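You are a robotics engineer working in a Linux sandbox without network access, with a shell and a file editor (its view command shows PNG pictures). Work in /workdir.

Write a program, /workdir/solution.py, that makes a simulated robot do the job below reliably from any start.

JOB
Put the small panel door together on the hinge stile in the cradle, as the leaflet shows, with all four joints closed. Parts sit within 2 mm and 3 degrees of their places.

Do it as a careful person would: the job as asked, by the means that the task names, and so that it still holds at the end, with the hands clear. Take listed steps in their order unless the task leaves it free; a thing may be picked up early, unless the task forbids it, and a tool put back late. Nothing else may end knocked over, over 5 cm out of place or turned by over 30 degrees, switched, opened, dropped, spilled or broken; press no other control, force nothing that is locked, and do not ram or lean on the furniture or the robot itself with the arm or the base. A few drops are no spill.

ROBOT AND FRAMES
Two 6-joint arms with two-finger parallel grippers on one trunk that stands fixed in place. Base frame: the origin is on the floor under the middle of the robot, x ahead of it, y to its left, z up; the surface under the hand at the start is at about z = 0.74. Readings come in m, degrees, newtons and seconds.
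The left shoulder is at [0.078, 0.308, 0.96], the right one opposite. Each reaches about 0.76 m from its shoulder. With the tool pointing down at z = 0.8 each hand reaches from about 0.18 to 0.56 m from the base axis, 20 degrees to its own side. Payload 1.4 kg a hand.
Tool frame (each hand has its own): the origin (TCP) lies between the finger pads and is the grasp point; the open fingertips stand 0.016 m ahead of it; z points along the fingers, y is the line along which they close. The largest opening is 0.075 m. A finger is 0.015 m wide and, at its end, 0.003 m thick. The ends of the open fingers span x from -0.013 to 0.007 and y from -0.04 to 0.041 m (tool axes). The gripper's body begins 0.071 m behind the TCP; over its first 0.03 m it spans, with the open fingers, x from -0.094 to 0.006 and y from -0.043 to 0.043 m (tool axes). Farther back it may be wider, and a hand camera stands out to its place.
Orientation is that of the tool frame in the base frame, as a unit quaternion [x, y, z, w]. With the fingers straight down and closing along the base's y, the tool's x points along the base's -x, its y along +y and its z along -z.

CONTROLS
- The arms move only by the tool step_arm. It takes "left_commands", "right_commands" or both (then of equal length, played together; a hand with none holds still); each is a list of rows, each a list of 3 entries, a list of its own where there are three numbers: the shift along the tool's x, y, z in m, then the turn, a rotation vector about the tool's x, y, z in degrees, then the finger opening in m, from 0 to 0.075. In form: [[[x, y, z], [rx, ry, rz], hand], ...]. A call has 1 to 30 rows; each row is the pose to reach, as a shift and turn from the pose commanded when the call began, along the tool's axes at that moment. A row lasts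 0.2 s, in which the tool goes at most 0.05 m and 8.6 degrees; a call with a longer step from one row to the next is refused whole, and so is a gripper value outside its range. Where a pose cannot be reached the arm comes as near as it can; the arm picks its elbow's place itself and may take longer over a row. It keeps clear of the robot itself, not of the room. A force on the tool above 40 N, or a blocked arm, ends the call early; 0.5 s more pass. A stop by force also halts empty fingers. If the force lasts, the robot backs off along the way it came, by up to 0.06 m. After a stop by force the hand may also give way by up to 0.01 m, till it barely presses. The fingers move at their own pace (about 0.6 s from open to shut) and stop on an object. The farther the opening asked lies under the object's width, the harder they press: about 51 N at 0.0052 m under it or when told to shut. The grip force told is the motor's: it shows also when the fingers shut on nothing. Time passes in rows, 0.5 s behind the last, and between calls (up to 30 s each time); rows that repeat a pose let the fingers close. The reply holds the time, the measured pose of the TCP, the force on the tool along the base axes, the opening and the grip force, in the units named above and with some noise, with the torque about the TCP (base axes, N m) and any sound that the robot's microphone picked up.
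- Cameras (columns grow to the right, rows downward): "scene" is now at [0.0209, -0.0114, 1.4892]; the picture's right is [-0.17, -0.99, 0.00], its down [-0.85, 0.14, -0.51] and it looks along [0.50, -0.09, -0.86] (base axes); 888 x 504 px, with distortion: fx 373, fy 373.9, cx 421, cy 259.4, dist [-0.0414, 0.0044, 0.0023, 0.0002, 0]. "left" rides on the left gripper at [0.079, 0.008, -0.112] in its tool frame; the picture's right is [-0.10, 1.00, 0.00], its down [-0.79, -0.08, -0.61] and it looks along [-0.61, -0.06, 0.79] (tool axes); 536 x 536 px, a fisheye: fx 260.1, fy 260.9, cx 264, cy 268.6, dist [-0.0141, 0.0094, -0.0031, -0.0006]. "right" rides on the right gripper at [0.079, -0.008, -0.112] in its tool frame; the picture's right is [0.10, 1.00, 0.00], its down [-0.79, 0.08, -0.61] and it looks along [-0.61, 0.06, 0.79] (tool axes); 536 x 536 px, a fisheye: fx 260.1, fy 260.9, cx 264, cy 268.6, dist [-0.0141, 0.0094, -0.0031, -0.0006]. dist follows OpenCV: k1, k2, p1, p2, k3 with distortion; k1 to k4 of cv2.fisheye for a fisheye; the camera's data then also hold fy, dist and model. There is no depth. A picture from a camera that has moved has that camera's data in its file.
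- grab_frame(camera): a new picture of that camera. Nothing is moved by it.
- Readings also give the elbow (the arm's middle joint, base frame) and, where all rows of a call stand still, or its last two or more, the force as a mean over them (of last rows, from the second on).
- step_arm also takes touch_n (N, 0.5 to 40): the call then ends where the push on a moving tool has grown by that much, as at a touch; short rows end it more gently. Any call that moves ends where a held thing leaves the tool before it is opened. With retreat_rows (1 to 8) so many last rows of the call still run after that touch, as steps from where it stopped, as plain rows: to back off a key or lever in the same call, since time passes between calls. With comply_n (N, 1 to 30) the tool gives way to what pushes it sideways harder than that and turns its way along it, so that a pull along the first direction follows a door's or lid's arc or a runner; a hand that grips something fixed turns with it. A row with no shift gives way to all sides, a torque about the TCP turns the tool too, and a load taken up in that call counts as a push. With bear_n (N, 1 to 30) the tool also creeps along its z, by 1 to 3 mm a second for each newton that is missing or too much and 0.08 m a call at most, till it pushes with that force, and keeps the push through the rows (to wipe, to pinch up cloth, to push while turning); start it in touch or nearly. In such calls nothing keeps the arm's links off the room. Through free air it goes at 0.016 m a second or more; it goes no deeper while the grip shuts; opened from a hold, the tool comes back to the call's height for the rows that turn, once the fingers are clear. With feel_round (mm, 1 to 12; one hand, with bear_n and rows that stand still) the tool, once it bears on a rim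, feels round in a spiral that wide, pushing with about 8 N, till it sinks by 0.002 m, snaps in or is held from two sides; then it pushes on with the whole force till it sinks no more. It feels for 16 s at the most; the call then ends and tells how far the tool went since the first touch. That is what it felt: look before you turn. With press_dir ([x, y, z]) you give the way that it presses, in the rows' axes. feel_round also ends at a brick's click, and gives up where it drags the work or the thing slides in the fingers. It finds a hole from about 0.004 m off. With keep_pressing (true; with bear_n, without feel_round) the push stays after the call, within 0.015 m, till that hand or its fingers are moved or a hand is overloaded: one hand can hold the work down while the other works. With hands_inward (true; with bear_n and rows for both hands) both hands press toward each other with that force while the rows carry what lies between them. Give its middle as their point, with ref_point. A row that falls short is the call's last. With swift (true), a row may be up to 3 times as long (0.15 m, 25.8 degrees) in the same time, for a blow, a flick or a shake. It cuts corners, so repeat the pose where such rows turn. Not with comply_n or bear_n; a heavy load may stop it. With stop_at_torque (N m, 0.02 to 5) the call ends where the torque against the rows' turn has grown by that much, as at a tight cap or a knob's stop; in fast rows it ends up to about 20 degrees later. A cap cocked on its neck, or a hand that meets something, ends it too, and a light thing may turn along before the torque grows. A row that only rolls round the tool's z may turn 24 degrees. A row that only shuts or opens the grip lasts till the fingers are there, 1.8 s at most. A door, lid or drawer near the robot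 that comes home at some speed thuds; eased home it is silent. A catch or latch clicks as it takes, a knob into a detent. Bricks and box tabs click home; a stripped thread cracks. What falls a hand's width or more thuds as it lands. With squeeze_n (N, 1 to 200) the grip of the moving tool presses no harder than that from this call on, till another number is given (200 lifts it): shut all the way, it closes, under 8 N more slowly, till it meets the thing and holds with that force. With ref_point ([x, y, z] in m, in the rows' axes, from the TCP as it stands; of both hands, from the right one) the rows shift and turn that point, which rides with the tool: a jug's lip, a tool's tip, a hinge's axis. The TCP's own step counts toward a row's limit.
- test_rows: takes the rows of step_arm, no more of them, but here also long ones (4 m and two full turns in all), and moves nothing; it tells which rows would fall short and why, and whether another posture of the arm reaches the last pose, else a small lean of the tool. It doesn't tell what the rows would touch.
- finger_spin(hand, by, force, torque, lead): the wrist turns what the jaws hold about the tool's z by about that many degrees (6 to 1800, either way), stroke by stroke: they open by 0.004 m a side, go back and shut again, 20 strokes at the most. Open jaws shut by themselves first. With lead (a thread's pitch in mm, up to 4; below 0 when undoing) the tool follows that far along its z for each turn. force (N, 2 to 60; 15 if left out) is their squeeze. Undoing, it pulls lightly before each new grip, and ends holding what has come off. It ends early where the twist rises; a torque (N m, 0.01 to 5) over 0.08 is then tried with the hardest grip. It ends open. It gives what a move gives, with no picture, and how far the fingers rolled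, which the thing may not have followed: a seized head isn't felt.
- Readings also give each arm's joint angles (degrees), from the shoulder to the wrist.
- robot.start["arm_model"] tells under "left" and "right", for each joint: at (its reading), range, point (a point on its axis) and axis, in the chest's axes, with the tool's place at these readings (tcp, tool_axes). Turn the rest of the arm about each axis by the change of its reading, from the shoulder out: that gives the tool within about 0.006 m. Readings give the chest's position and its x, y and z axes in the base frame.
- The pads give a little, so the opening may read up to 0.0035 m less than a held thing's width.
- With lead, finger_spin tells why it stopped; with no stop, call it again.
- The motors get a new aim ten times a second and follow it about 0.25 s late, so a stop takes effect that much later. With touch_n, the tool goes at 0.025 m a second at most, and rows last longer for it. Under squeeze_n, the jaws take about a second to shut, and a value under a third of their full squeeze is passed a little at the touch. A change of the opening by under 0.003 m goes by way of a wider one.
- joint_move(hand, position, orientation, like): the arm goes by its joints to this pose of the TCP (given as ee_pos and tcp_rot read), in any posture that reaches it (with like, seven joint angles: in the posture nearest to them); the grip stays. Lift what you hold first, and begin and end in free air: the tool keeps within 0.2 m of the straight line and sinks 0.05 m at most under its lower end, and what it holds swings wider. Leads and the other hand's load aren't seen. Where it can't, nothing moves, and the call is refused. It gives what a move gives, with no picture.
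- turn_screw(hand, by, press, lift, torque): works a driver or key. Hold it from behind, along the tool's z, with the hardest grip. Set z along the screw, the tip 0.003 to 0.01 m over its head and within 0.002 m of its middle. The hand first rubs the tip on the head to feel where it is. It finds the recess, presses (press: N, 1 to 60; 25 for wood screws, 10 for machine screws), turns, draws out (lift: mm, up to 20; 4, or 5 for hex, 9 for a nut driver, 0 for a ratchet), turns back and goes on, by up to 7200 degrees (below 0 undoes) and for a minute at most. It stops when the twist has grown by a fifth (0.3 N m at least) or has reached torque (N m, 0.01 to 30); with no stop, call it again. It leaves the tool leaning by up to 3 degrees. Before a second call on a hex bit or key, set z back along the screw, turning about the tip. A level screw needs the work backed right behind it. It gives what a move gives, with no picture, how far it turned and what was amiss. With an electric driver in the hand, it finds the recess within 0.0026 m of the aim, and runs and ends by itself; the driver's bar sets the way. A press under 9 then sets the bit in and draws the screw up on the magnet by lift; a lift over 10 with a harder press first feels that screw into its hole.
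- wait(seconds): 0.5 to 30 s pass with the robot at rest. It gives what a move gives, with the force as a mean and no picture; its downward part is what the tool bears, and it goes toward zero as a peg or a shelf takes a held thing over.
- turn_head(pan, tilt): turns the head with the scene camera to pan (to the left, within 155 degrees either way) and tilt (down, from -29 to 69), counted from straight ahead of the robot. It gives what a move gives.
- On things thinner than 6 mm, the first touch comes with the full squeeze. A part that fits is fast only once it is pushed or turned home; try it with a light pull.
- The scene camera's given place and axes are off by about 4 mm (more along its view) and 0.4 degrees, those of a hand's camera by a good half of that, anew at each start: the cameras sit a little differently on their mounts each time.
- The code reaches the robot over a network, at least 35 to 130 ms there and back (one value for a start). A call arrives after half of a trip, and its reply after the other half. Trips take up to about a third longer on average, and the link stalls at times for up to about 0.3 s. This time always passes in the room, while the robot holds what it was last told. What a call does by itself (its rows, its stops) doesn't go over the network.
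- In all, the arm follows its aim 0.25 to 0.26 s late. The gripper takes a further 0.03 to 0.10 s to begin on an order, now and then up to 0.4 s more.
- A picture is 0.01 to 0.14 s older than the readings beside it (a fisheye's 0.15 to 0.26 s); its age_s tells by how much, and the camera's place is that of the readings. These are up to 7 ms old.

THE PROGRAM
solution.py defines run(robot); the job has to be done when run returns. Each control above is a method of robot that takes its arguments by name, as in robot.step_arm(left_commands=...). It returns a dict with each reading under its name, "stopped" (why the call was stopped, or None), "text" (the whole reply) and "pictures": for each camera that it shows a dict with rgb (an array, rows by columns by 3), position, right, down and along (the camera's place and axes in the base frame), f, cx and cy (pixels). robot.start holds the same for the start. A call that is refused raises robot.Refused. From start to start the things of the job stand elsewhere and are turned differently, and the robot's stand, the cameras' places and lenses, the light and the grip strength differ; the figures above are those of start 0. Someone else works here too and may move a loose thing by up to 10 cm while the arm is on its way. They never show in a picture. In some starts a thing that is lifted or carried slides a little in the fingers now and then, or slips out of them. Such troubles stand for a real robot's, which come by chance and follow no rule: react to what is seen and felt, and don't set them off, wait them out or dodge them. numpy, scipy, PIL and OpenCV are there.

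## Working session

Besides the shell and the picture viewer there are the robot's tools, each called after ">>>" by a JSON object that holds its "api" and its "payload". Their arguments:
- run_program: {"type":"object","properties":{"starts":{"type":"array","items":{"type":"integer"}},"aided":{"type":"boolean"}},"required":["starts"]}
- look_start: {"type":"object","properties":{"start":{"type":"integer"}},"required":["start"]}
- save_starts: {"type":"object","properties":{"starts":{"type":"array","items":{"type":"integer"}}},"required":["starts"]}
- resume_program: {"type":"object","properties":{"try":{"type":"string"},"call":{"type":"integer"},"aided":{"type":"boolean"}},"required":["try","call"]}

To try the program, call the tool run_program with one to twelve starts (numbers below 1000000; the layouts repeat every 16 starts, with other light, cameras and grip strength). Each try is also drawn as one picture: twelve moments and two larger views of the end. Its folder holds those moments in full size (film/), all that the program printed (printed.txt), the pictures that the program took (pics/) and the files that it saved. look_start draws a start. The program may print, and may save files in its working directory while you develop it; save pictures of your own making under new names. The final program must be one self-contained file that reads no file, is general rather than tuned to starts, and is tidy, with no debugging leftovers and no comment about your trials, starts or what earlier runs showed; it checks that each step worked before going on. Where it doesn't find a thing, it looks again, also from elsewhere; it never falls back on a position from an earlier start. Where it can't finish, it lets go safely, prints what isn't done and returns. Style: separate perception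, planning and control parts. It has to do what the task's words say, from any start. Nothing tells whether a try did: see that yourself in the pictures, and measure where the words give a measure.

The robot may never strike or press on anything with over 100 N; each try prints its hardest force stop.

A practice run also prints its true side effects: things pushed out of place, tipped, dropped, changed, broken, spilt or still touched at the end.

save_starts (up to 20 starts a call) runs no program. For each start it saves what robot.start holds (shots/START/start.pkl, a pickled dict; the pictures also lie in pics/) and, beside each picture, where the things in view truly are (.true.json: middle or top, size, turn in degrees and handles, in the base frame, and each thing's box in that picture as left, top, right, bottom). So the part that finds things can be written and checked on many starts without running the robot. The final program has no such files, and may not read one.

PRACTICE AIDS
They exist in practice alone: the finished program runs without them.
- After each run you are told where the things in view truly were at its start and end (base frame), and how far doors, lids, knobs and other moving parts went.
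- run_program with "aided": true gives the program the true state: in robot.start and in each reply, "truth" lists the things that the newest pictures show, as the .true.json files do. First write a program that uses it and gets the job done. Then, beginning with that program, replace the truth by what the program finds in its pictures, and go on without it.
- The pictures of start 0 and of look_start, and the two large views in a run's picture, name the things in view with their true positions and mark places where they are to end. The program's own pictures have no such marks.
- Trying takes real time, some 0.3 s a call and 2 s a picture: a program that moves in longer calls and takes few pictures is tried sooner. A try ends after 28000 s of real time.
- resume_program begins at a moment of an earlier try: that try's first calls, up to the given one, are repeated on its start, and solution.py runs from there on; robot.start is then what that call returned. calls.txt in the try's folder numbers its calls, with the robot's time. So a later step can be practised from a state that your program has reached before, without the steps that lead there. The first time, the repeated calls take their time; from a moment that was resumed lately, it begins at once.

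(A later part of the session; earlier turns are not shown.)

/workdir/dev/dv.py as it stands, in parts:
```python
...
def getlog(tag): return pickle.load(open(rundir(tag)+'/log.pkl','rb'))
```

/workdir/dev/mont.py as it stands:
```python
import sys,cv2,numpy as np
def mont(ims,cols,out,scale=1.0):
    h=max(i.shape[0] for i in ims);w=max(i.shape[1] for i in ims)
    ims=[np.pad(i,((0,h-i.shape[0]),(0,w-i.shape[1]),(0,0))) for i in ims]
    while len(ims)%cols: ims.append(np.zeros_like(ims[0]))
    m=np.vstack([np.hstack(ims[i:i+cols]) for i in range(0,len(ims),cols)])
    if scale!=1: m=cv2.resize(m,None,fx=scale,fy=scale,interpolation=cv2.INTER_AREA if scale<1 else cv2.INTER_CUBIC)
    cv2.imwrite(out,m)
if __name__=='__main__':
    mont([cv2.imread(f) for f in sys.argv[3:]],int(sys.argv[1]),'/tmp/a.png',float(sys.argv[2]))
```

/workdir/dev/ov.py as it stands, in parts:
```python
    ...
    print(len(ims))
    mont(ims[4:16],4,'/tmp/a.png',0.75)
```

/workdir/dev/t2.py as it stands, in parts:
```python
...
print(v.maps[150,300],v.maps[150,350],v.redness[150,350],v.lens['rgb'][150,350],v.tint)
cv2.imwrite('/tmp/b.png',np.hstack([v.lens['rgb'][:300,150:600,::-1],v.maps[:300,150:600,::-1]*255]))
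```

```bash
cd /workdir/dev; cat p9_job.py e6.py d_show.py d_log.py dv.py replay.py
```

```text
# ======================================================================================================
# Control: the job
# ======================================================================================================

PARKED = np.array([-55, -12, 115, 72, 90, 0]) * DEG


class Job:
    def __init__(self, robot):
        self.robot = robot
        self.arms = {side: Arm(robot, side) for side in SIDES}
        self.sight = Sight(robot, self.arms)
        globals()['JOB'] = self  #D

    def other(self, arm):
        return next(a for a in self.arms.values() if a is not arm)

    def space(self, arm, *ignored):
        other = self.other(arm)
        centres, radii = Space(other.calibration, [], other.width, other.load).balls(other.q[None])
        return Space(arm.calibration, self.sight.besides(*ignored), arm.width, arm.load, (centres[0], radii))

    def travel(self, arm, q, margin=None):
        arm.calibration.correct()
        way = self.space(arm).path(arm.q, q, margin or arm.margin)
        if arm.play([p + arm.bias for p in way]):
            raise Trouble(f'the {arm.side} arm was stopped on its way')

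    def park(self, arm):
        if np.abs(arm.q - PARKED).max() > 5 * DEG:
            self.travel(arm, PARKED)

    def peek(self, arm, targets, merit, distance=(0.15, 0.3), unsure=()):
        arm.calibration.correct()
        q = viewpoint(self.space(arm), arm.q, targets, self.sight.bodies, merit, arm.margin + 0.01, distance)
        self.travel(arm, q)
        arm.settle([q], tries=1)
        return self.sight.look([arm], unsure)

    def survey(self):
        for arm in self.arms.values():
            arm.synchronise()
            arm.play([PARKED])
        self.robot.turn_head(pan=0, tilt=56)
        sight = self.sight
        views = [sight.overview()]
        cradle = sight.discover('cradle', CRADLE, views)
        cradle.T = frame([*cradle.T[:2, 3], STANCES[CRADLE][0][2, 3]], UP, cradle.T[:3, 1] * np.sign(cradle.T[0, 1]))
        sight.discover('leaflet', LEAFLET, views).shape = LEAFLET_STAND
        rest = sight.discover('panel rest', FULL_REST, views)
        rest.shape = PANEL_REST
        sight.bodies += [Body('panel', PANEL, rest.T @ pose(None, [0, 0.04, 0.055]), spread([3, 3, 0.5], [1.5, 0.3, 1], None)),
                         Body('stile', STILE, rest.T @ pose(None, [0, -0.04, 0.0255]), spread([3, 3, 0.5], [1.5, 0.3, 1], None))]
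        sight.discover('rail rest', RAIL_REST, views)
        for name in ('rail 1', 'rail 2'):
            sight.discover(name, RAIL, views)

    def calibrate(self, arm):
        cradle = self.sight.named('cradle')
        for direction in ([-1, 0.5 * SIDES[arm.side], 2.5], [-0.3, 1.2 * SIDES[arm.side], 1], [-1, -0.1 * SIDES[arm.side], 0.6]):
            self.peek(arm, cradle.corners, lambda eyes: 4 * directions(eyes - cradle.T[:3, 3]) @ unit(direction), (0.2, 0.33))

    def go(self, arm, T, tries=2):
        """Travels to the true tool pose T and comes to rest there."""
        arm.calibration.correct()
        q = arm.calibration.joints(T)
        if slack(q) < -1:
            raise Trouble(f'the {arm.side} arm cannot reach')
        self.travel(arm, q)
        arm.settle([q], tries=tries)

    def take(self, part, side, grip):
        arm, sight = self.arms[side], self.sight
        self.park(self.other(arm))
        arm.set_grip(grip.opening)
        self.go(arm, backed(part.T @ grip.T, 0.05))
        sight.look([arm], [part])
        arm.glide(backed(part.T @ grip.T, 0.022))
        sight.look([arm])
        arm.glide(part.T @ grip.T)
        sight.look([arm])
        note('before close', difference(arm.tool, part.T @ grip.T) / ([MM] * 3 + [DEG] * 3))  #D
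        arm.set_grip(0)
        note('width', arm.width)  #D
        sight.bodies.remove(part)
        arm.load = part.at(inv(arm.tool) @ part.T)
        arm.load.cov = spread(2.5, 2.5)
        T0 = arm.load.T  #D
        arm.tremble(arm.line(raised(arm.tool, Planner.RISE)), 0)
        arm.settle([arm.aim - arm.bias], tries=1)
        sight.look([arm])
        note('in hand', difference(arm.load.T, T0) / ([MM] * 3 + [DEG] * 3), arm.load.support[0].round(2))  #D

    def watch(self, arm, fitting):
        """Puts the other hand's camera where it sees the part's feet across the holding hand's line of sight."""
        watcher = self.other(arm)
        watcher.calibration.correct()
        feet = fitting.feet + fitting.heights[0].max() * UP
        spot = feet.mean(0)
        targets = (feet[:, None] + np.array(list(itertools.product((-1, 1), repeat=3))) * 0.02).reshape(-1, 3)
        own = unit((arm.calibration.camera(arm.q)[:3, 3] - spot) * [1, 1, 0])
        space = self.space(watcher)
        lowered = arm.calibration.joints(raised(arm.tool, -fitting.heights[0].max()))
        centres, radii = self.space(arm).balls(np.array([arm.q, lowered]))
        space.other = np.vstack(centres), np.tile(radii, 2)
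        q = viewpoint(space, watcher.q, targets, self.sight.bodies, lambda eyes: 4 * np.abs(np.cross(directions(eyes - spot), own)[:, 2]), 0.03, (0.13, 0.25))
        self.travel(watcher, q)
        watcher.settle([q], tries=1)
        note('watcher', (watcher.calibration.camera(q)[:3, 3] - spot) @ fitting.cradle[:3, :3] / MM, 'own', own @ fitting.cradle[:3, :3])  #D
        return watcher

    def fit(self, part, side, fitting, goal, release):
        arm, sight = self.arms[side], self.sight
        if np.linalg.norm(fitting.feet[0] - (goal @ inv(arm.load.T))[:3, 3]) < np.linalg.norm(fitting.feet[1] - (goal @ inv(arm.load.T))[:3, 3]):
            fitting.feet = fitting.feet[::-1]

        def tool_at(offsets):
            return fitting.pose(goal, offsets) @ inv(arm.load.T)

        def where():
            offsets = fitting.offsets(arm.held.T)
            note('    feet', (offsets / MM).ravel(), 'tilt', rotvec(inv(goal) @ arm.held.T) / DEG, 'F', arm.force, tru(self, arm.held))  #D
            return offsets

        hover = np.outer(fitting.heights[0], UP)
        self.go(arm, raised(tool_at(hover), 0.018))
        eyes = [arm, self.watch(arm, fitting)]
        arm.load.cov = spread(3, 3)
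        sight.look(eyes)
        for _ in range(4):
            arm.glide(tool_at(hover))
            sight.look(eyes)
            if np.abs(where() - hover).max() < 0.9 * MM:
                break
        checkpoint(self, 'hover_' + part.name[0] + part.name[-1])  #D
        for heights in fitting.heights[1:]:
            note('  station', heights / MM)  #D
            for attempt in range(6):
                arm.tremble(arm.line(tool_at(np.outer(heights, UP)), 2.5 * MM), 6)
                where()  #D
                sight.look(eyes)
                now = where()[:, 2]
                stuck = now - heights > (2 if heights.any() else 1.2) * MM
                if not stuck.any():
                    break
                resting = np.outer(np.maximum(heights, now - 1.5 * MM), UP)
                swing = np.outer(stuck if attempt % 2 == 0 else [1, 1], (EY, EX)[attempt % 2]) * (2.5 + 0.6 * attempt) * MM
                way = arm.calibration.joints(np.array([tool_at(resting + swing * np.sin(a)) for a in np.linspace(0, 4 * np.pi, 21)]))
                point = (fitting.feet + np.outer(now, UP))[stuck].mean(0)
                arm.tremble(way, 2, arm.effort(-(1.5 + 0.4 * attempt) * UP, point))
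                note('  jiggled', attempt)  #D
                where()  #D
            else:
                raise Trouble(f'the {part.name} does not go in')
        arm.set_grip(release)
        part.T, part.cov, arm.load = goal, spread(0.6, 0.4), None
        sight.bodies.append(part)
        arm.glide(backed(arm.tool, 0.05), tries=1)
        sight.look(eyes)
        note('placed', (fitting.offsets(part.T) / MM).ravel(), tru(self, part))  #D


def directions(vectors):
    return vectors / np.linalg.norm(vectors, axis=-1, keepdims=True)
def do(job,parts,fittings):
    for a in job.arms.values(): a.calibration.correct()
    P=Planner({s:a.calibration for s,a in job.arms.items()},job.sight.bench);best=(-np.inf,)
    for b in parts:
        obs=job.sight.besides(b);m,steps=P.direct(b,P.takes(b,obs),P.fits(fittings,obs))
        if m>best[0]: best=m,b,steps
    m,b,steps=best;g=steps[0][2];note('PLAN',b.name,m,steps[0][1],'grip',g.T[:3,3]*1e3,g.T[:3,2]*10,g.width,g.opening,'tool@goal',(steps[1][3]@g.T)[:3,2]*10)
    for s in steps: getattr(job,s[0])(b,*s[1:])
    return b,steps[1][2]
def run(robot):
    job=Job(robot);job.survey()
    for arm in list(job.arms.values())[::-1]:
        job.calibrate(arm);job.park(arm) if arm.side=='right' else 0
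    rails=[b for b in job.sight.bodies if b.shape is RAIL];C=job.sight.named('cradle').T
    for b in rails:
        g=true_groove(job,b);note('marks',g,(np.array(b.marks).reshape(-1,4)*100).round().tolist())
        if g<0: b.T=b.T@pose(rot(UP*np.pi))
    F=[Fitting(RAIL,C,e) for e in (-1,1)]
    while rails:
        b,f=do(job,rails,F);rails.remove(b);F.remove(f)
    checkpoint(job,'rails')
    do(job,[job.sight.named('panel')],[Fitting(PANEL,C)]);checkpoint(job,'panel')
    do(job,[job.sight.named('stile')],[Fitting(STILE,C)]);checkpoint(job,'stile')
def show(view,bodies,S=2,crop=None,others=(),pad=25):
    im=view.lens['rgb'][...,::-1].copy()
    im[view.free<.5]=(im[view.free<.5]*.6+[60,0,40]).astype(np.uint8)
    im=cv2.resize(im,None,fx=S,fy=S,interpolation=cv2.INTER_CUBIC);allp=[]
    for b in bodies:
        e=Edges(view,b,[*bodies,*others],spacing=3)
        if not len(e): continue
        e.measure(3);_,gap,w=e.residuals(.8);allp.append(e.pixels)
        for u,ww in zip(e.pixels,w):
            cv2.circle(im,tuple(np.round(((u+.5)*S-.5)*16).astype(int)),16,(255,255,0) if ww>.15 else (255,0,255),-1,cv2.LINE_AA,4)
    if crop is True and allp:
        a=np.vstack(allp);lo=np.maximum(a.min(0)-pad,0).astype(int);hi=(a.max(0)+pad).astype(int);crop=(*lo,*hi)
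    if crop and crop is not True: im=im[int(crop[1]*S):int(crop[3]*S),int(crop[0]*S):int(crop[2]*S)]
    return im
def fitto(im,w,h):
    s=min(w/im.shape[1],h/im.shape[0]);return cv2.resize(im,None,fx=s,fy=s,interpolation=cv2.INTER_AREA if s<1 else cv2.INTER_CUBIC)

_NOTES=[];_SNAP=[0]
def note(*a):
    line=f'[{_calls()}] '+' '.join(str(x) for x in a)
    if _OUT:
        with open(_OUT+'/notes.txt','a') as f: f.write(line+'\n')
    else: print(line)
_calls=lambda:0
_OUT=None
def snap(fit):
    for v in fit.views:
        _SNAP[0]+=1
        cv2.imwrite(f'{_OUT or "/tmp"}/fit{_calls():03d}_{_SNAP[0]%10}.jpg',show(v,fit.bodies,2,others=[b for b in fit.all if b not in fit.bodies]))
import pickle as _pk
def checkpoint(job,label):
    names={id(v):k for k,v in globals().items() if isinstance(v,(Shape,type)) and getattr(v,'__module__','')!='builtins' and k[0]!='_' and k[0].isupper() and k!='Rotation'}
    class P(_pk.Pickler):
        def persistent_id(s,o):
            if o is job.robot: return 'robot'
            if isinstance(o,(Fit,)): return 'None'
            return names.get(id(o))
    with open(f'{_OUT}/state_{label}.pkl','wb') as f: P(f).dump(job)
    note('CHECKPOINT',label)
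def restore(robot,tag,label):
    import glob
    class U(_pk.Unpickler):
        def persistent_load(s,k): return robot if k=='robot' else None if k=='None' else globals()[k]
    job=U(open(sorted(glob.glob(f'/workdir/runs/{tag}*'))[-1]+f'/state_{label}.pkl','rb')).load();globals()['JOB']=job
    return job
def truths(job):
    out=[]
    for n,k,r in job.robot.log[::-1][:60]:
        if 'truth' in r and n in ('grab_frame','start'): out+=r['truth'] if isinstance(r['truth'],list) else r['truth']['things']
    return out
def tru(job,b):
    """true centre of body b relative to the hinge stile, cradle axes, mm"""
    T=truths(job);name={'r':'door rail','p':'plywood panel','s':'plain stile'}[b.name[0]];C=job.sight.named('cradle').T
    h=[t for t in T if t['name']=='hinge stile']
    if h: job._h=np.array([*h[0]['centre'][:2],.797])
    if not hasattr(job,'_h'): return ''
    for t in T:
        d=(t['centre']-job._h)@C[:3,:3];mine=apply(inv(C),b.T[:3,3])
        if t['name']==name and np.linalg.norm(d-mine)<.04: return f"est-true {(mine-d)*1e3} tilt {t['tilt']}"
    return 'no truth'
def true_groove(job,b):
    T=[t for t in truths(job) if t['name']=='door rail' and np.linalg.norm(t['centre']-b.T[:3,3])<.022]
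    if not T: return 0
    T.sort(key=lambda t:np.linalg.norm(t['centre']-b.T[:3,3]))
    y=T[0]['yaw']*DEG;return np.round(np.cos(y)*b.T[0,0]+np.sin(y)*b.T[1,0])

import pickle as _pickle, traceback as _tb, time as _time
np.set_printoptions(precision=1,suppress=True,linewidth=170)
class _Logged:
    def __init__(s,r):
        s._r=r;s.start=r.start;s.Refused=r.Refused;s.log=[('start',{},r.start)]
    def __getattr__(s,n):
        f=getattr(s._r,n)
        def g(**k):
            try: r=f(**k)
            except s.Refused as e:
                s.log.append((n,k,{'refused':str(e)}));note('REFUSED',n,str(e)[:200]);raise
            s.log.append((n,k,r))
            if r.get('stopped'): note('STOP',str(r['stopped'])[:150])
            return r
        return g
_run=run
def run(robot):
    global _calls,_OUT
    r=_Logged(robot);t=_time.process_time();_OUT=getattr(robot,'out','.') if type(robot).__name__=='Replay' else '.';_calls=lambda:len(r.log)-1
    try: _run(r)
    except Exception: print(_tb.format_exc()[-1500:])
    finally:
        if _OUT=='.': _pickle.dump(r.log,open('log.pkl','wb'))
        print('calls',len(r.log)-1,'cpu',round(_time.process_time()-t))
import glob,os,pickle,sys,json,time
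_d=os.path.dirname(os.path.abspath(__file__))
for _f in sorted(glob.glob(_d+'/p[0-9]*_*.py')): exec(compile(open(_f).read(),_f,'exec'))
from mont import mont
np.set_printoptions(precision=2,suppress=True,linewidth=170)
exec(open(_d+'/d_show.py').read())
def frames(run,cam=None):
    L=pickle.load(open(glob.glob(f'{_d}/../runs/{run}*/log.pkl')[0],'rb'));last=None;out=[]
    for n,kw,r in L:
        if 'left_ee_pos' in r: last=r
        for c,p in r.get('pictures',{}).items():
            if cam in (None,c): out.append((c,p,last,kw))
    return out
def mkview(c,p,last):
    v=View(p);v.side=None if c=='scene' else c
    if v.side:
        v.q=joints(c,v.read@inv(camera_mount(c)))
        v.cover([v.image_of(apply(inv(camera_mount(c)),wire(h))) for h in hand_outline(last[c+'_grip_width'])],3)
    return v
def armcov(v,deg=2.):
    J=jacobian(v.side,v.q,v.T[:3,3]);return J@np.diag((np.array([.5,.5,.5,1,1,1])*deg*DEG)**2)@J.T+spread(2,.3)
def localize(v,bodies,cov,others=()):
    T0=v.T.copy();best=None
    for T in search(v,cov,[v],bodies,others):
        v.T=T;f=Fit([v],bodies,others).loosen(v,cov,T0).solve();s=f.support()
        if best is None or s[0]*s[1]>best[0]: best=(s[0]*s[1],v.T,s,f)
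    v.T=best[1];return best[2]
def dims(fits,shape,fixed,names=None):
    """joint solve of plane offsets of a shape"""
    planes=sorted({(k,round(p[k]*1000,2)) for p,q,n1,n2,c in shape.lines for k in range(3) if p[k]==q[k]})
    P=len(planes);H=np.eye(P)*1e4;g=np.zeros(P)
    for f in fits:
        n=6*len(f.nodes);A=np.zeros((n+P,n+P));b=np.zeros(n+P);A[:n,:n]=np.linalg.inv(f.cov)-f.seen
        for e in f.edges:
            pts,gap,w=e.residuals(1.2);sl=e.gradient(pts);J=np.zeros((len(pts),n+P))
            for node,sg in ((e.body,1),(e.view,-1)):
                if node in f.nodes: J[:,f._columns(node)]=sg*np.hstack([sl,np.cross(pts-node.T[:3,3],sl)])
            if e.body.shape is shape:
                loc=sl@e.body.T[:3,:3]
                for j,(k,c) in enumerate(planes):
                    m=(np.abs(e.local[:,k]*1000-c)<1e-3)&(shape.along[e.index,k]==0);J[m,n+j]=loc[m,k]
            A+=(J.T*w)@J/.36;b+=(J.T*w)@gap/.36
        K=A[n:,:n]@np.linalg.inv(A[:n,:n]);H+=A[n:,n:]-K@A[:n,n:];g+=b[n:]-K@b[:n]
    for j,p in enumerate(planes):
        if p in fixed: H[j,j]+=1e12
    C=np.linalg.inv(H);d=C@g
    print('  '.join(f"{'xyz'[k]}{c:g}:{c+x*1e3:.2f}({s*1e3:.2f})" for (k,c),x,s in zip(planes,d,np.sqrt(np.diag(C)))))
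def Y(yaw,p): return pose(rot(UP*yaw*DEG),p)
def truth(i):
    T={}
    for c in ['scene','left','right']:
        for t in json.load(open(f'{_d}/../shots/{i}/pics/000_{c}.true.json'))['things']: T[(t['name'],tuple(t['centre']))]=t
    B={};rails=[]
    for t in T.values():
        n,c=t['name'],np.array(t['centre'])
        if n=='hinge stile': B['cradle']=Body('cradle',CRADLE,Y(t['yaw'],[*c[:2],.797]))
        elif n=='door rail': rails.append(t)
        else:
            k,sh={'plywood panel':('panel',PANEL),'plain stile':('stile',STILE),'rail rest':('rail rest',RAIL_REST),'panel rest':('panel rest',PANEL_REST)}[n];B[k]=Body(k,sh,Y(t['yaw'],c))
    if 'cradle' not in B: B['cradle']=Body('cradle',CRADLE,Y(-90,{3:[.55,-.01,.797],9:[.55,.04,.797]}[i]))
    return B,rails

def rundir(tag):
    return sorted(glob.glob(f'{_d}/../runs/*{tag}'))[-1]
def getlog(tag): return pickle.load(open(rundir(tag)+'/log.pkl','rb'))
"""replay.py TAG : runs ../solution.py (dev build) on a logged try; stops where the calls differ"""
import sys,pickle,glob,os,shutil,numpy as np
class End(BaseException): pass
class Replay:
    class Refused(Exception): pass
    def __init__(s,tag,upto=10**9):
        s.log=pickle.load(open(sorted(glob.glob(f'/workdir/runs/*{tag}'))[-1]+'/log.pkl','rb'));s.start=s.log[0][2];s.i=0;s.upto=upto
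        s.out='/tmp/rp';shutil.rmtree(s.out,ignore_errors=True);os.makedirs(s.out)
    def __getattr__(s,n):
        def g(**k):
            s.i+=1
            if s.i>=min(len(s.log),s.upto): raise End('end')
            m,kw,r=s.log[s.i]
            if m!=n or kw.get('camera')!=k.get('camera'): raise End(f'diverged at {s.i}: {n} vs {m}')
            if 'refused' in r: raise s.Refused(r['refused'])
            return r
        return g
def replay(tag,upto=10**9):
    G={};exec(compile(open('/workdir/solution.py').read(),'/workdir/solution.py','exec'),G)
    try: G['run'](Replay(tag,upto))
    except End as e: print(e)
    return G
if __name__=='__main__': replay(sys.argv[1],*map(int,sys.argv[2:]))
```

```bash
cd /workdir; ls runs | tail -30; ls runs/012*; cat runs/012*/notes.txt | cut -c1-220 | tail -90; cat runs/012*/printed.txt | tail -20
```

```text
002_start3
003_start0
004_start0
005_start5
006_start16
006_start17
006_start18
006_start19
006_start20
006_start21
006_start22
006_start23
006_start24
006_start25
006_start26
006_start27
007_start28
007_start29
007_start30
007_start31
008_start38
008_start45
009_start34
010_start34
011_start34
012_start34
calls.txt
film
film.png
fit009_1.jpg
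fit012_2.jpg
fit015_3.jpg
fit019_4.jpg
fit022_5.jpg
fit025_6.jpg
fit030_7.jpg
fit033_8.jpg
fit036_9.jpg
fit040_0.jpg
fit047_1.jpg
fit047_2.jpg
fit051_3.jpg
fit051_4.jpg
fit055_5.jpg
fit055_6.jpg
fit058_7.jpg
fit058_8.jpg
fit061_0.jpg
fit061_9.jpg
fit065_1.jpg
fit065_2.jpg
fit068_3.jpg
fit068_4.jpg
fit072_5.jpg
fit072_6.jpg
log.pkl
notes.txt
pics
printed.txt
solution.py
state_hover_r1.pkl
[8]   settle [ 1.1  0.2 -3.9  1.   0.4  0.2] 2.2mm 0.27 bias [0. 0. 0. 0. 0. 0.]
[9] look ['r'] ['[-6.  -0.7  2.7 -1.5  1.5  1.1]'] ce:0.65/336 pt:0.44/56 pl:0.57/83 se:0.85/33 rt:0.81/84 r1:0.66/76 r2:0.75/84
[11]   settle [ 0.1 -2.3  0.4 -1.4  0.6 -0.4] 1.8mm 0.35 bias [ 0.6  0.1 -3.1  0.5  0.2  0.1]
[12] look ['r'] ['[-0.3 -0.5 -1.2  0.2 -0.2  0.1]'] ce:0.64/453 pt:0.51/75 pl:0.63/66 se:0.83/17 rt:0.74/77 r1:0.63/66 r2:0.69/40
[14]   settle [ 0.4  2.   3.2 -1.1 -0.5 -0.4] 3.2mm 0.42 bias [ 0.6 -1.  -2.9 -0.2  0.5 -0.1]
[15] look ['r'] ['[-0.3  0.   0.5 -0.1  0.  -0.1]'] ce:0.66/336 pt:0.45/55 pl:0.57/77 se:0.87/26 rt:0.82/84 r1:0.64/75 r2:0.77/84
[18]   settle [ 0.2 -1.  -1.8 -0.4  1.1  1.1] 1.8mm 0.33 bias [0. 0. 0. 0. 0. 0.]
[19] look ['l'] ['[-12.8  -0.1  -2.2  -0.2  -2.4  -0.2]'] ce:0.64/306 pt:0.52/35 pl:0.54/67 se:0.77/14 rt:0.79/112 r1:0.58/132 r2:0.64/78
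[21]   settle [-0.3 -0.3 -0.7  0.2 -0.7 -0.3] 0.6mm 0.11 bias [ 0.1 -0.5 -0.9 -0.2  0.6  0.6]
[22] look ['l'] ['[-0.4  0.3 -0.2 -0.  -0.   0. ]'] ce:0.61/306 pt:0.53/37 pl:0.60/68 se:0.73/15 rt:0.79/111 r1:0.56/111 r2:0.66/78
[24]   settle [ 0.9 -0.4  0.9 -0.5  0.5  0. ] 0.7mm 0.07 bias [-0.  -0.7 -1.3 -0.1  0.2  0.4]
[25] look ['l'] ['[-0.2 -1.7  0.8  0.5  0.3 -0.1]'] ce:0.56/339 pt:0.57/43 pl:0.62/71 se:0.75/38 rt:0.79/77 r1:0.67/73 r2:0.68/47
[25] marks -1.0 [[0.0, 0.0, 0.0, 0.0], [0.0, 0.0, 0.0, 0.0], [0.0, 0.0, 0.0, 0.0], [0.0, 0.0, 0.0, 0.0], [0.0, 0.0, 0.0, 0.0], [0.0, 0.0, 4.0, 16.0]]
[25] marks 1.0 [[0.0, 0.0, 4.0, 46.0], [0.0, 0.0, 2.0, 51.0], [0.0, 0.0, 4.0, 47.0], [0.0, 0.0, 0.0, 0.0], [0.0, 0.0, 0.0, 0.0], [0.0, 0.0, 0.0, 41.0]]
[25] PLAN rail 1 7.49452613425545 right grip [  0.  -13.   -2.7] [0.  9.4 3.4] 0.045 0.073 tool@goal [ 9.4  0.1 -3.4]
[29]   settle [-1.  -0.5 -0.2  0.1  0.5 -0.7] 1.0mm 0.06 bias [ 0.8 -0.  -0.4 -0.8  0.2 -0.3]
[30] look ['r'] ['[ 6.  -3.2 -0.4  0.  -0.3 -0.1]'] ce:0.66/497 rt:0.81/76 r1:0.70/144
[31]   settle [-1.   2.2 -3.5  0.6  1.   2.4] 1.2mm 0.36 bias [ 0.3 -0.2 -0.4 -0.7  0.5 -0.6]
[32]   settle [ 0.1 -2.7  5.2 -0.8  1.1  1.2] 1.9mm 0.21 bias [-0.2  0.9 -3.2 -0.4  1.   0.6]
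[33] look ['r'] ['[ 0.8 -0.5 -0.4 -0.  -0.   0.1]'] ce:0.66/481 rt:0.79/89 r1:0.69/144
[34]   settle [-0.5  1.3 -3.8  1.7 -1.4 -0.6] 1.1mm 0.16 bias [-0.1 -0.5  1.  -0.8  1.6  1.2]
[35]   settle [ 0.5  0.1  0.8  2.3 -0.1  1.8] 1.5mm 0.29 bias [-0.4  0.2 -2.   0.   0.9  0.9]
[36] look ['r'] ['[ 1.3 -0.6 -0.5 -0.   0.   0.1]'] ce:0.66/553 rt:0.74/103 r1:0.64/144 r2:0.75/16
[36] before close [ 1.4  0.8  0.1  0.3 -0.1  0.1]
[37] width 0.044
[39]   settle [-0.1 -5.6  0.9 -1.6  2.1 -2.5] 4.2mm 0.64 bias [-0.1  0.2 -1.6  1.2  0.8  1.8]
[40] look ['r'] ['[ 0.4  0.1 -0.2 -0.   0.   0.1]'] ce:0.65/523 rt:0.80/89 r2:0.67/20 r1:0.61/99
[40] in hand [ 0.  -1.6  0.1 -0.5  0.1  0.1] 0.61
[42]   settle [-1.6  1.7  0.4 -5.6 -1.5 -2. ] 1.3mm 0.31 bias [-0.2 -4.2 -1.2  0.3  1.8  0.6]
[43]   settle [ 1.1  2.4 -1.1  1.   0.2  1.1] 1.6mm 0.21 bias [-1.  -3.4 -1.  -4.2  1.1 -0.4]
[45]   settle [-0.1 -1.3  5.2 -5.1 -1.6  0.2] 1.0mm 0.18 bias [ 0.4 -0.9 -0.8 -0.3  0.5  0.5]
[45] watcher [-244.9  -28.2   68.6] own [ 0. -1.  0.]
[47] look ['r', 'l'] ['[-1.4  2.3 -3.6  0.2  0.1  0.2]', '[-1.5  3.2 -2.6  0.  -0.3  0.2]'] ce:0.65/657 pt:0.64/75 pl:0.37/159 se:0.57/26 r1:0.52/184
[48]   settle [ 0.6  0.6 -0.3 -3.7  0.6  0.3] 1.3mm 0.34 bias [-0.4 -2.2 -1.5 -3.7  1.2  0.1]
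[49]   settle [ 1.5  0.7 -2.7  0.3 -0.2 -0.7] 2.1mm 0.24 bias [-0.1 -1.9 -1.7 -6.6  1.5  0.3]
[51] look ['r', 'l'] ['[-0.7  0.4 -0.5  0.1  0.3  0.1]', '[ 0.1  1.  -0.5  0.  -0.1  0.1]'] ce:0.62/661 pt:0.63/85 pl:0.37/130 se:0.57/26 r1:0.48/200
[51]     feet [ 2.5 -0.8 27.   2.5 -0.8 27. ] tilt [-0.3  0.   0.3] F [-0.7  0.   0.3] est-true [ 0.   1.8 -0. ] tilt 0
[52]   settle [-1.4 -0.1 -0.3  3.9 -1.9  1.7] 1.4mm 0.36 bias [ 0.6 -1.5 -3.  -6.5  1.4 -0.1]
[53]   settle [ 0.   0.8  2.4 -7.2  1.2  0.1] 0.6mm 0.42 bias [-0.1 -1.5 -3.2 -3.3  0.4  0.8]
[55] look ['r', 'l'] ['[-0.8  0.1 -0.4  0.1  0.3  0.1]', '[ 0.2  1.  -0.6  0.  -0.1  0.1]'] ce:0.63/664 pt:0.64/88 pl:0.36/132 se:0.57/26 r1:0.49/196
[55]     feet [ 0.2 -0.8 27.4  0.2 -0.8 27.4] tilt [ 0.5 -0.1  0. ] F [ 0.  -0.2  0.1] est-true [ 0.5  1.8 -0.6] tilt 0
[55] CHECKPOINT hover_r1
[55]   station [17. 17.]
[56]     feet [-1.2 -0.1 15.6 -1.2 -0.1 15.6] tilt [ 0.   0.2 -0.2] F [ 0.3  0.  -1.2] est-true [ -0.4   1.8 -12.4] tilt 0
[58] look ['r', 'l'] ['[-1.8  0.3  0.4  0.1  0.5  0.3]', '[ 0.   1.2 -0.6 -0.1 -0.1  0.1]'] ce:0.58/674 pt:0.64/85 pl:0.37/123 se:0.56/26 r1:0.51/187
[58]     feet [-1.7  0.  15.8 -1.7  0.  15.8] tilt [-0.   0.1 -0.4] F [ 0.3  0.  -1.2] est-true [ 0.   2.  -0.2] tilt 0
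[58]   station [9. 9.]
[59]     feet [-1.1  1.8 14.  -1.1  1.8 14. ] tilt [-0.7  0.2  0.1] F [-2.5  0.4  0.4] est-true [ 0.6  2.7 -2. ] tilt 0
[61] look ['r', 'l'] ['[-2.1  1.6  0.5 -0.   0.4  0.4]', '[-1.3  0.7 -1.3 -0.1 -0.8  0.1]'] ce:0.53/695 pt:0.66/62 pl:0.38/122 se:0.58/26 r1:0.47/192
[61]     feet [-2.6  0.6 14.6 -2.6  0.6 14.6] tilt [-1.3  0.2  0. ] F [-2.5  0.4  0.4] est-true [ 0.2 -0.2  0.6] tilt 1
[62]   jiggled 0
[62]     feet [-0.6  0.5 11.4 -0.6  0.5 11.4] tilt [ 0. -0.  0.] F [0.4 0.1 0.1] est-true [ 1.9  1.5 -2.6] tilt 1
[63]     feet [-1.4  0.5  9.7 -1.4  0.5  9.7] tilt [-0.1  0.3 -0.1] F [-0.5 -0.6 -0.2] est-true [ 1.4  1.3 -4.3] tilt 1
[65] look ['r', 'l'] ['[-1.2  0.5  0.3  0.1  0.4  0.1]', '[-0.4  0.7 -0.9 -0.  -0.5  0. ]'] ce:0.54/724 pt:0.67/62 pl:0.38/121 se:0.59/26 r1:0.46/182
[65]     feet [-0.3 -0.   9.3 -0.3 -0.   9.3] tilt [1.  0.3 0. ] F [-0.5 -0.6 -0.2] est-true [-0.4  0.2  0.3] tilt 1
[65]   station [0. 0.]
[66]     feet [-0.1  0.4  0.8 -0.1  0.4  0.8] tilt [-0.1  0.1  0. ] F [-0.6  0.1  1.3] est-true [-0.6 -0.8 -8.2] tilt 1
[68] look ['r', 'l'] ['[-1.4  1.   0.3  0.   0.4  0.1]', '[-0.7  0.6 -1.1 -0.  -0.6  0.1]'] ce:0.52/721 pt:0.67/64 pl:0.35/119 se:0.60/26 r1:0.45/185
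[68]     feet [-0.7  0.5  1.2 -0.7  0.5  1.2] tilt [-0.2  0.1 -0.1] F [-0.6  0.1  1.3] est-true [-0.   0.3  0.2] tilt 0
[70]   settle [-0.3 -0.7  2.   9.9 -0.8 -0.3] 5.1mm 1.14 bias [-0.1 -1.1 -2.  -9.1  1.   0.8]
[72] look ['r', 'l'] ['[-1.6  1.2  0.4  0.1  0.1  0.3]', '[-0.3  0.9 -0.9 -0.1 -0.4  0. ]'] ce:0.56/689 pt:0.62/91 pl:0.37/154 se:0.60/28 rt:0.82/4 r1:0.53/286
[72] placed [-0.1 -0.   0.  -0.1 -0.   0. ] est-true [-0.7  0.5  0. ] tilt 0
Traceback (most recent call last):
  File "solution.py", line 1706, in run
    try: _run(r)
         ~~~~^^^
  File "solution.py", line 1682, in run
    b,f=do(job,rails,F);rails.remove(b);F.remove(f)
        ~~^^^^^^^^^^^^^
  File "solution.py", line 1669, in do
    m,b,steps=best;g=steps[0][2];note('PLAN',b.name,m,steps[0][1],'grip',g.T[:3,3]*1e3,g.T[:3,2]*10,g.width,g.opening,'tool@goal',(steps[1][3]@g.T)[:3,2]*10)
    ^^^^^^^^^
ValueError: not enough values to unpack (expected 3, got 1)

calls 72 cpu 96
```

View /workdir/start0/pics/000_scene.png

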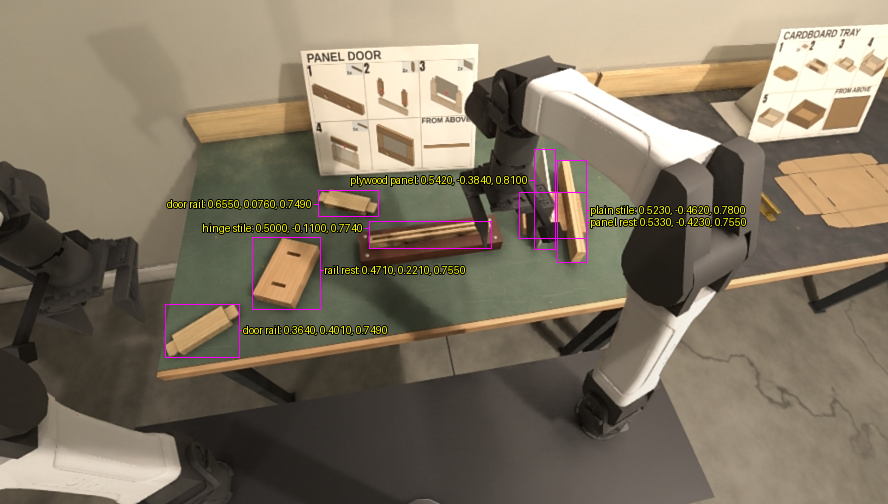

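```bash
cd /workdir/dev; cat > t.py <<'E'
from dv import *
ims=[]
for s in range(16,32):
    L=getlog(f'start{s}');p=L[-1][2]['pictures']['scene']
    im=p['rgb'][60:400,130:730,::-1].copy();cv2.putText(im,str(s-16),(8,28),0,1,(0,0,255),2);ims.append(im)
cv2.imwrite('/tmp/a.png',np.vstack([np.hstack(ims[i:i+3]) for i in (0,3,6)]))
ims+= [ims[0]*0]*2
cv2.imwrite('/tmp/b.png',np.vstack([np.hstack(ims[i:i+3]) for i in (9,12,15)]))
for s in range(16,32):
    L=getlog(f'start{s}');T=L[-1][2]['truth'];T=T if isinstance(T,list) else T['things']
    print(s-16,[(t['name'][:1]+t['name'].split()[-1][:4],[round(x,3) for x in t['centre']],t['yaw'],t['tilt']) for t in T if t['name'] in('door rail','rail rest','panel rest')])
E
python t.py
```

```text
0 [('drail', [0.655, 0.076, 0.749], 155.0, 90), ('drail', [0.364, 0.401, 0.749], 28.0, 90), ('prest', [0.533, -0.423, 0.755], -14.0, 0), ('rrest', [0.471, 0.221, 0.755], -114.0, 0)]
1 [('drail', [0.545, 0.22, 0.782], -16.0, 64), ('drail', [0.438, 0.007, 0.749], -20.0, 90), ('rrest', [0.54, 0.33, 0.755], -90.0, 0)]
2 [('drail', [0.385, -0.033, 0.749], -155.0, 90), ('drail', [0.383, 0.143, 0.749], 64.0, 90), ('prest', [0.504, -0.352, 0.755], -5.0, 0)]
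3 [('drail', [0.444, 0.265, 0.749], 42.0, 90), ('drail', [0.618, 0.142, 0.817], 143.0, 0), ('prest', [0.488, -0.326, 0.755], 7.0, 0)]
4 [('drail', [0.68, -0.057, 0.749], -164.0, 90), ('drail', [0.556, 0.144, 0.749], -101.0, 90), ('prest', [0.506, -0.364, 0.755], -14.0, 0)]
5 [('drail', [0.48, 0.299, 0.749], 85.0, 90), ('drail', [0.34, 0.187, 0.749], 172.0, 90), ('rrest', [0.49, 0.38, 0.755], -90.0, 0)]
6 [('drail', [0.528, 0.238, 0.749], -75.0, 90), ('drail', [0.507, 0.254, 0.77], 9.0, 70), ('prest', [0.495, -0.262, 0.755], 5.0, 0), ('rrest', [0.55, 0.38, 0.755], -81.0, 0)]
7 [('drail', [0.382, 0.115, 0.749], 53.0, 90), ('drail', [0.661, 0.22, 0.749], 169.0, 90), ('prest', [0.437, -0.33, 0.755], -24.0, 0)]
8 [('drail', [0.581, 0.143, 0.749], -140.0, 90), ('drail', [0.57, 0.166, 0.768], -43.0, 90), ('prest', [0.427, -0.213, 0.755], -74.0, 0)]
9 [('drail', [0.732, 0.352, 0.749], -160.0, 90), ('drail', [0.445, 0.149, 0.749], 15.0, 90), ('rrest', [0.473, 0.313, 0.755], -78.0, 0), ('prest', [0.47, -0.226, 0.755], 5.0, 0)]
10 [('drail', [0.604, 0.14, 0.762], 67.0, 90), ('drail', [0.373, -0.05, 0.749], -128.0, 90), ('prest', [0.507, -0.318, 0.755], -22.0, 0)]
11 [('drail', [0.489, 0.401, 0.749], -175.0, 90), ('drail', [0.534, 0.157, 0.749], -78.0, 90), ('prest', [0.463, -0.305, 0.755], -15.0, 0), ('rrest', [0.498, 0.268, 0.755], -93.0, 0)]
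12 [('drail', [0.46, 0.025, 0.749], 152.0, 90), ('drail', [0.67, -0.09, 0.774], 99.0, 67), ('prest', [0.529, -0.395, 0.755], 28.0, 0)]
13 [('drail', [0.397, 0.146, 0.749], 18.0, 90), ('drail', [0.382, 0.387, 0.749], -103.0, 90), ('prest', [0.461, -0.243, 0.755], 7.0, 0), ('rrest', [0.536, 0.333, 0.755], -99.0, 0)]
14 [('drail', [0.4, 0.299, 0.762], 29.0, 90), ('drail', [0.384, 0.207, 0.749], 8.0, 90), ('rrest', [0.49, 0.38, 0.755], -90.0, 0), ('prest', [0.442, -0.229, 0.755], 12.0, 0)]
15 [('drail', [0.388, 0.198, 0.749], 44.0, 90), ('drail', [0.633, 0.485, 0.749], 3.0, 90), ('rrest', [0.49, 0.38, 0.755], -90.0, 0)]
```

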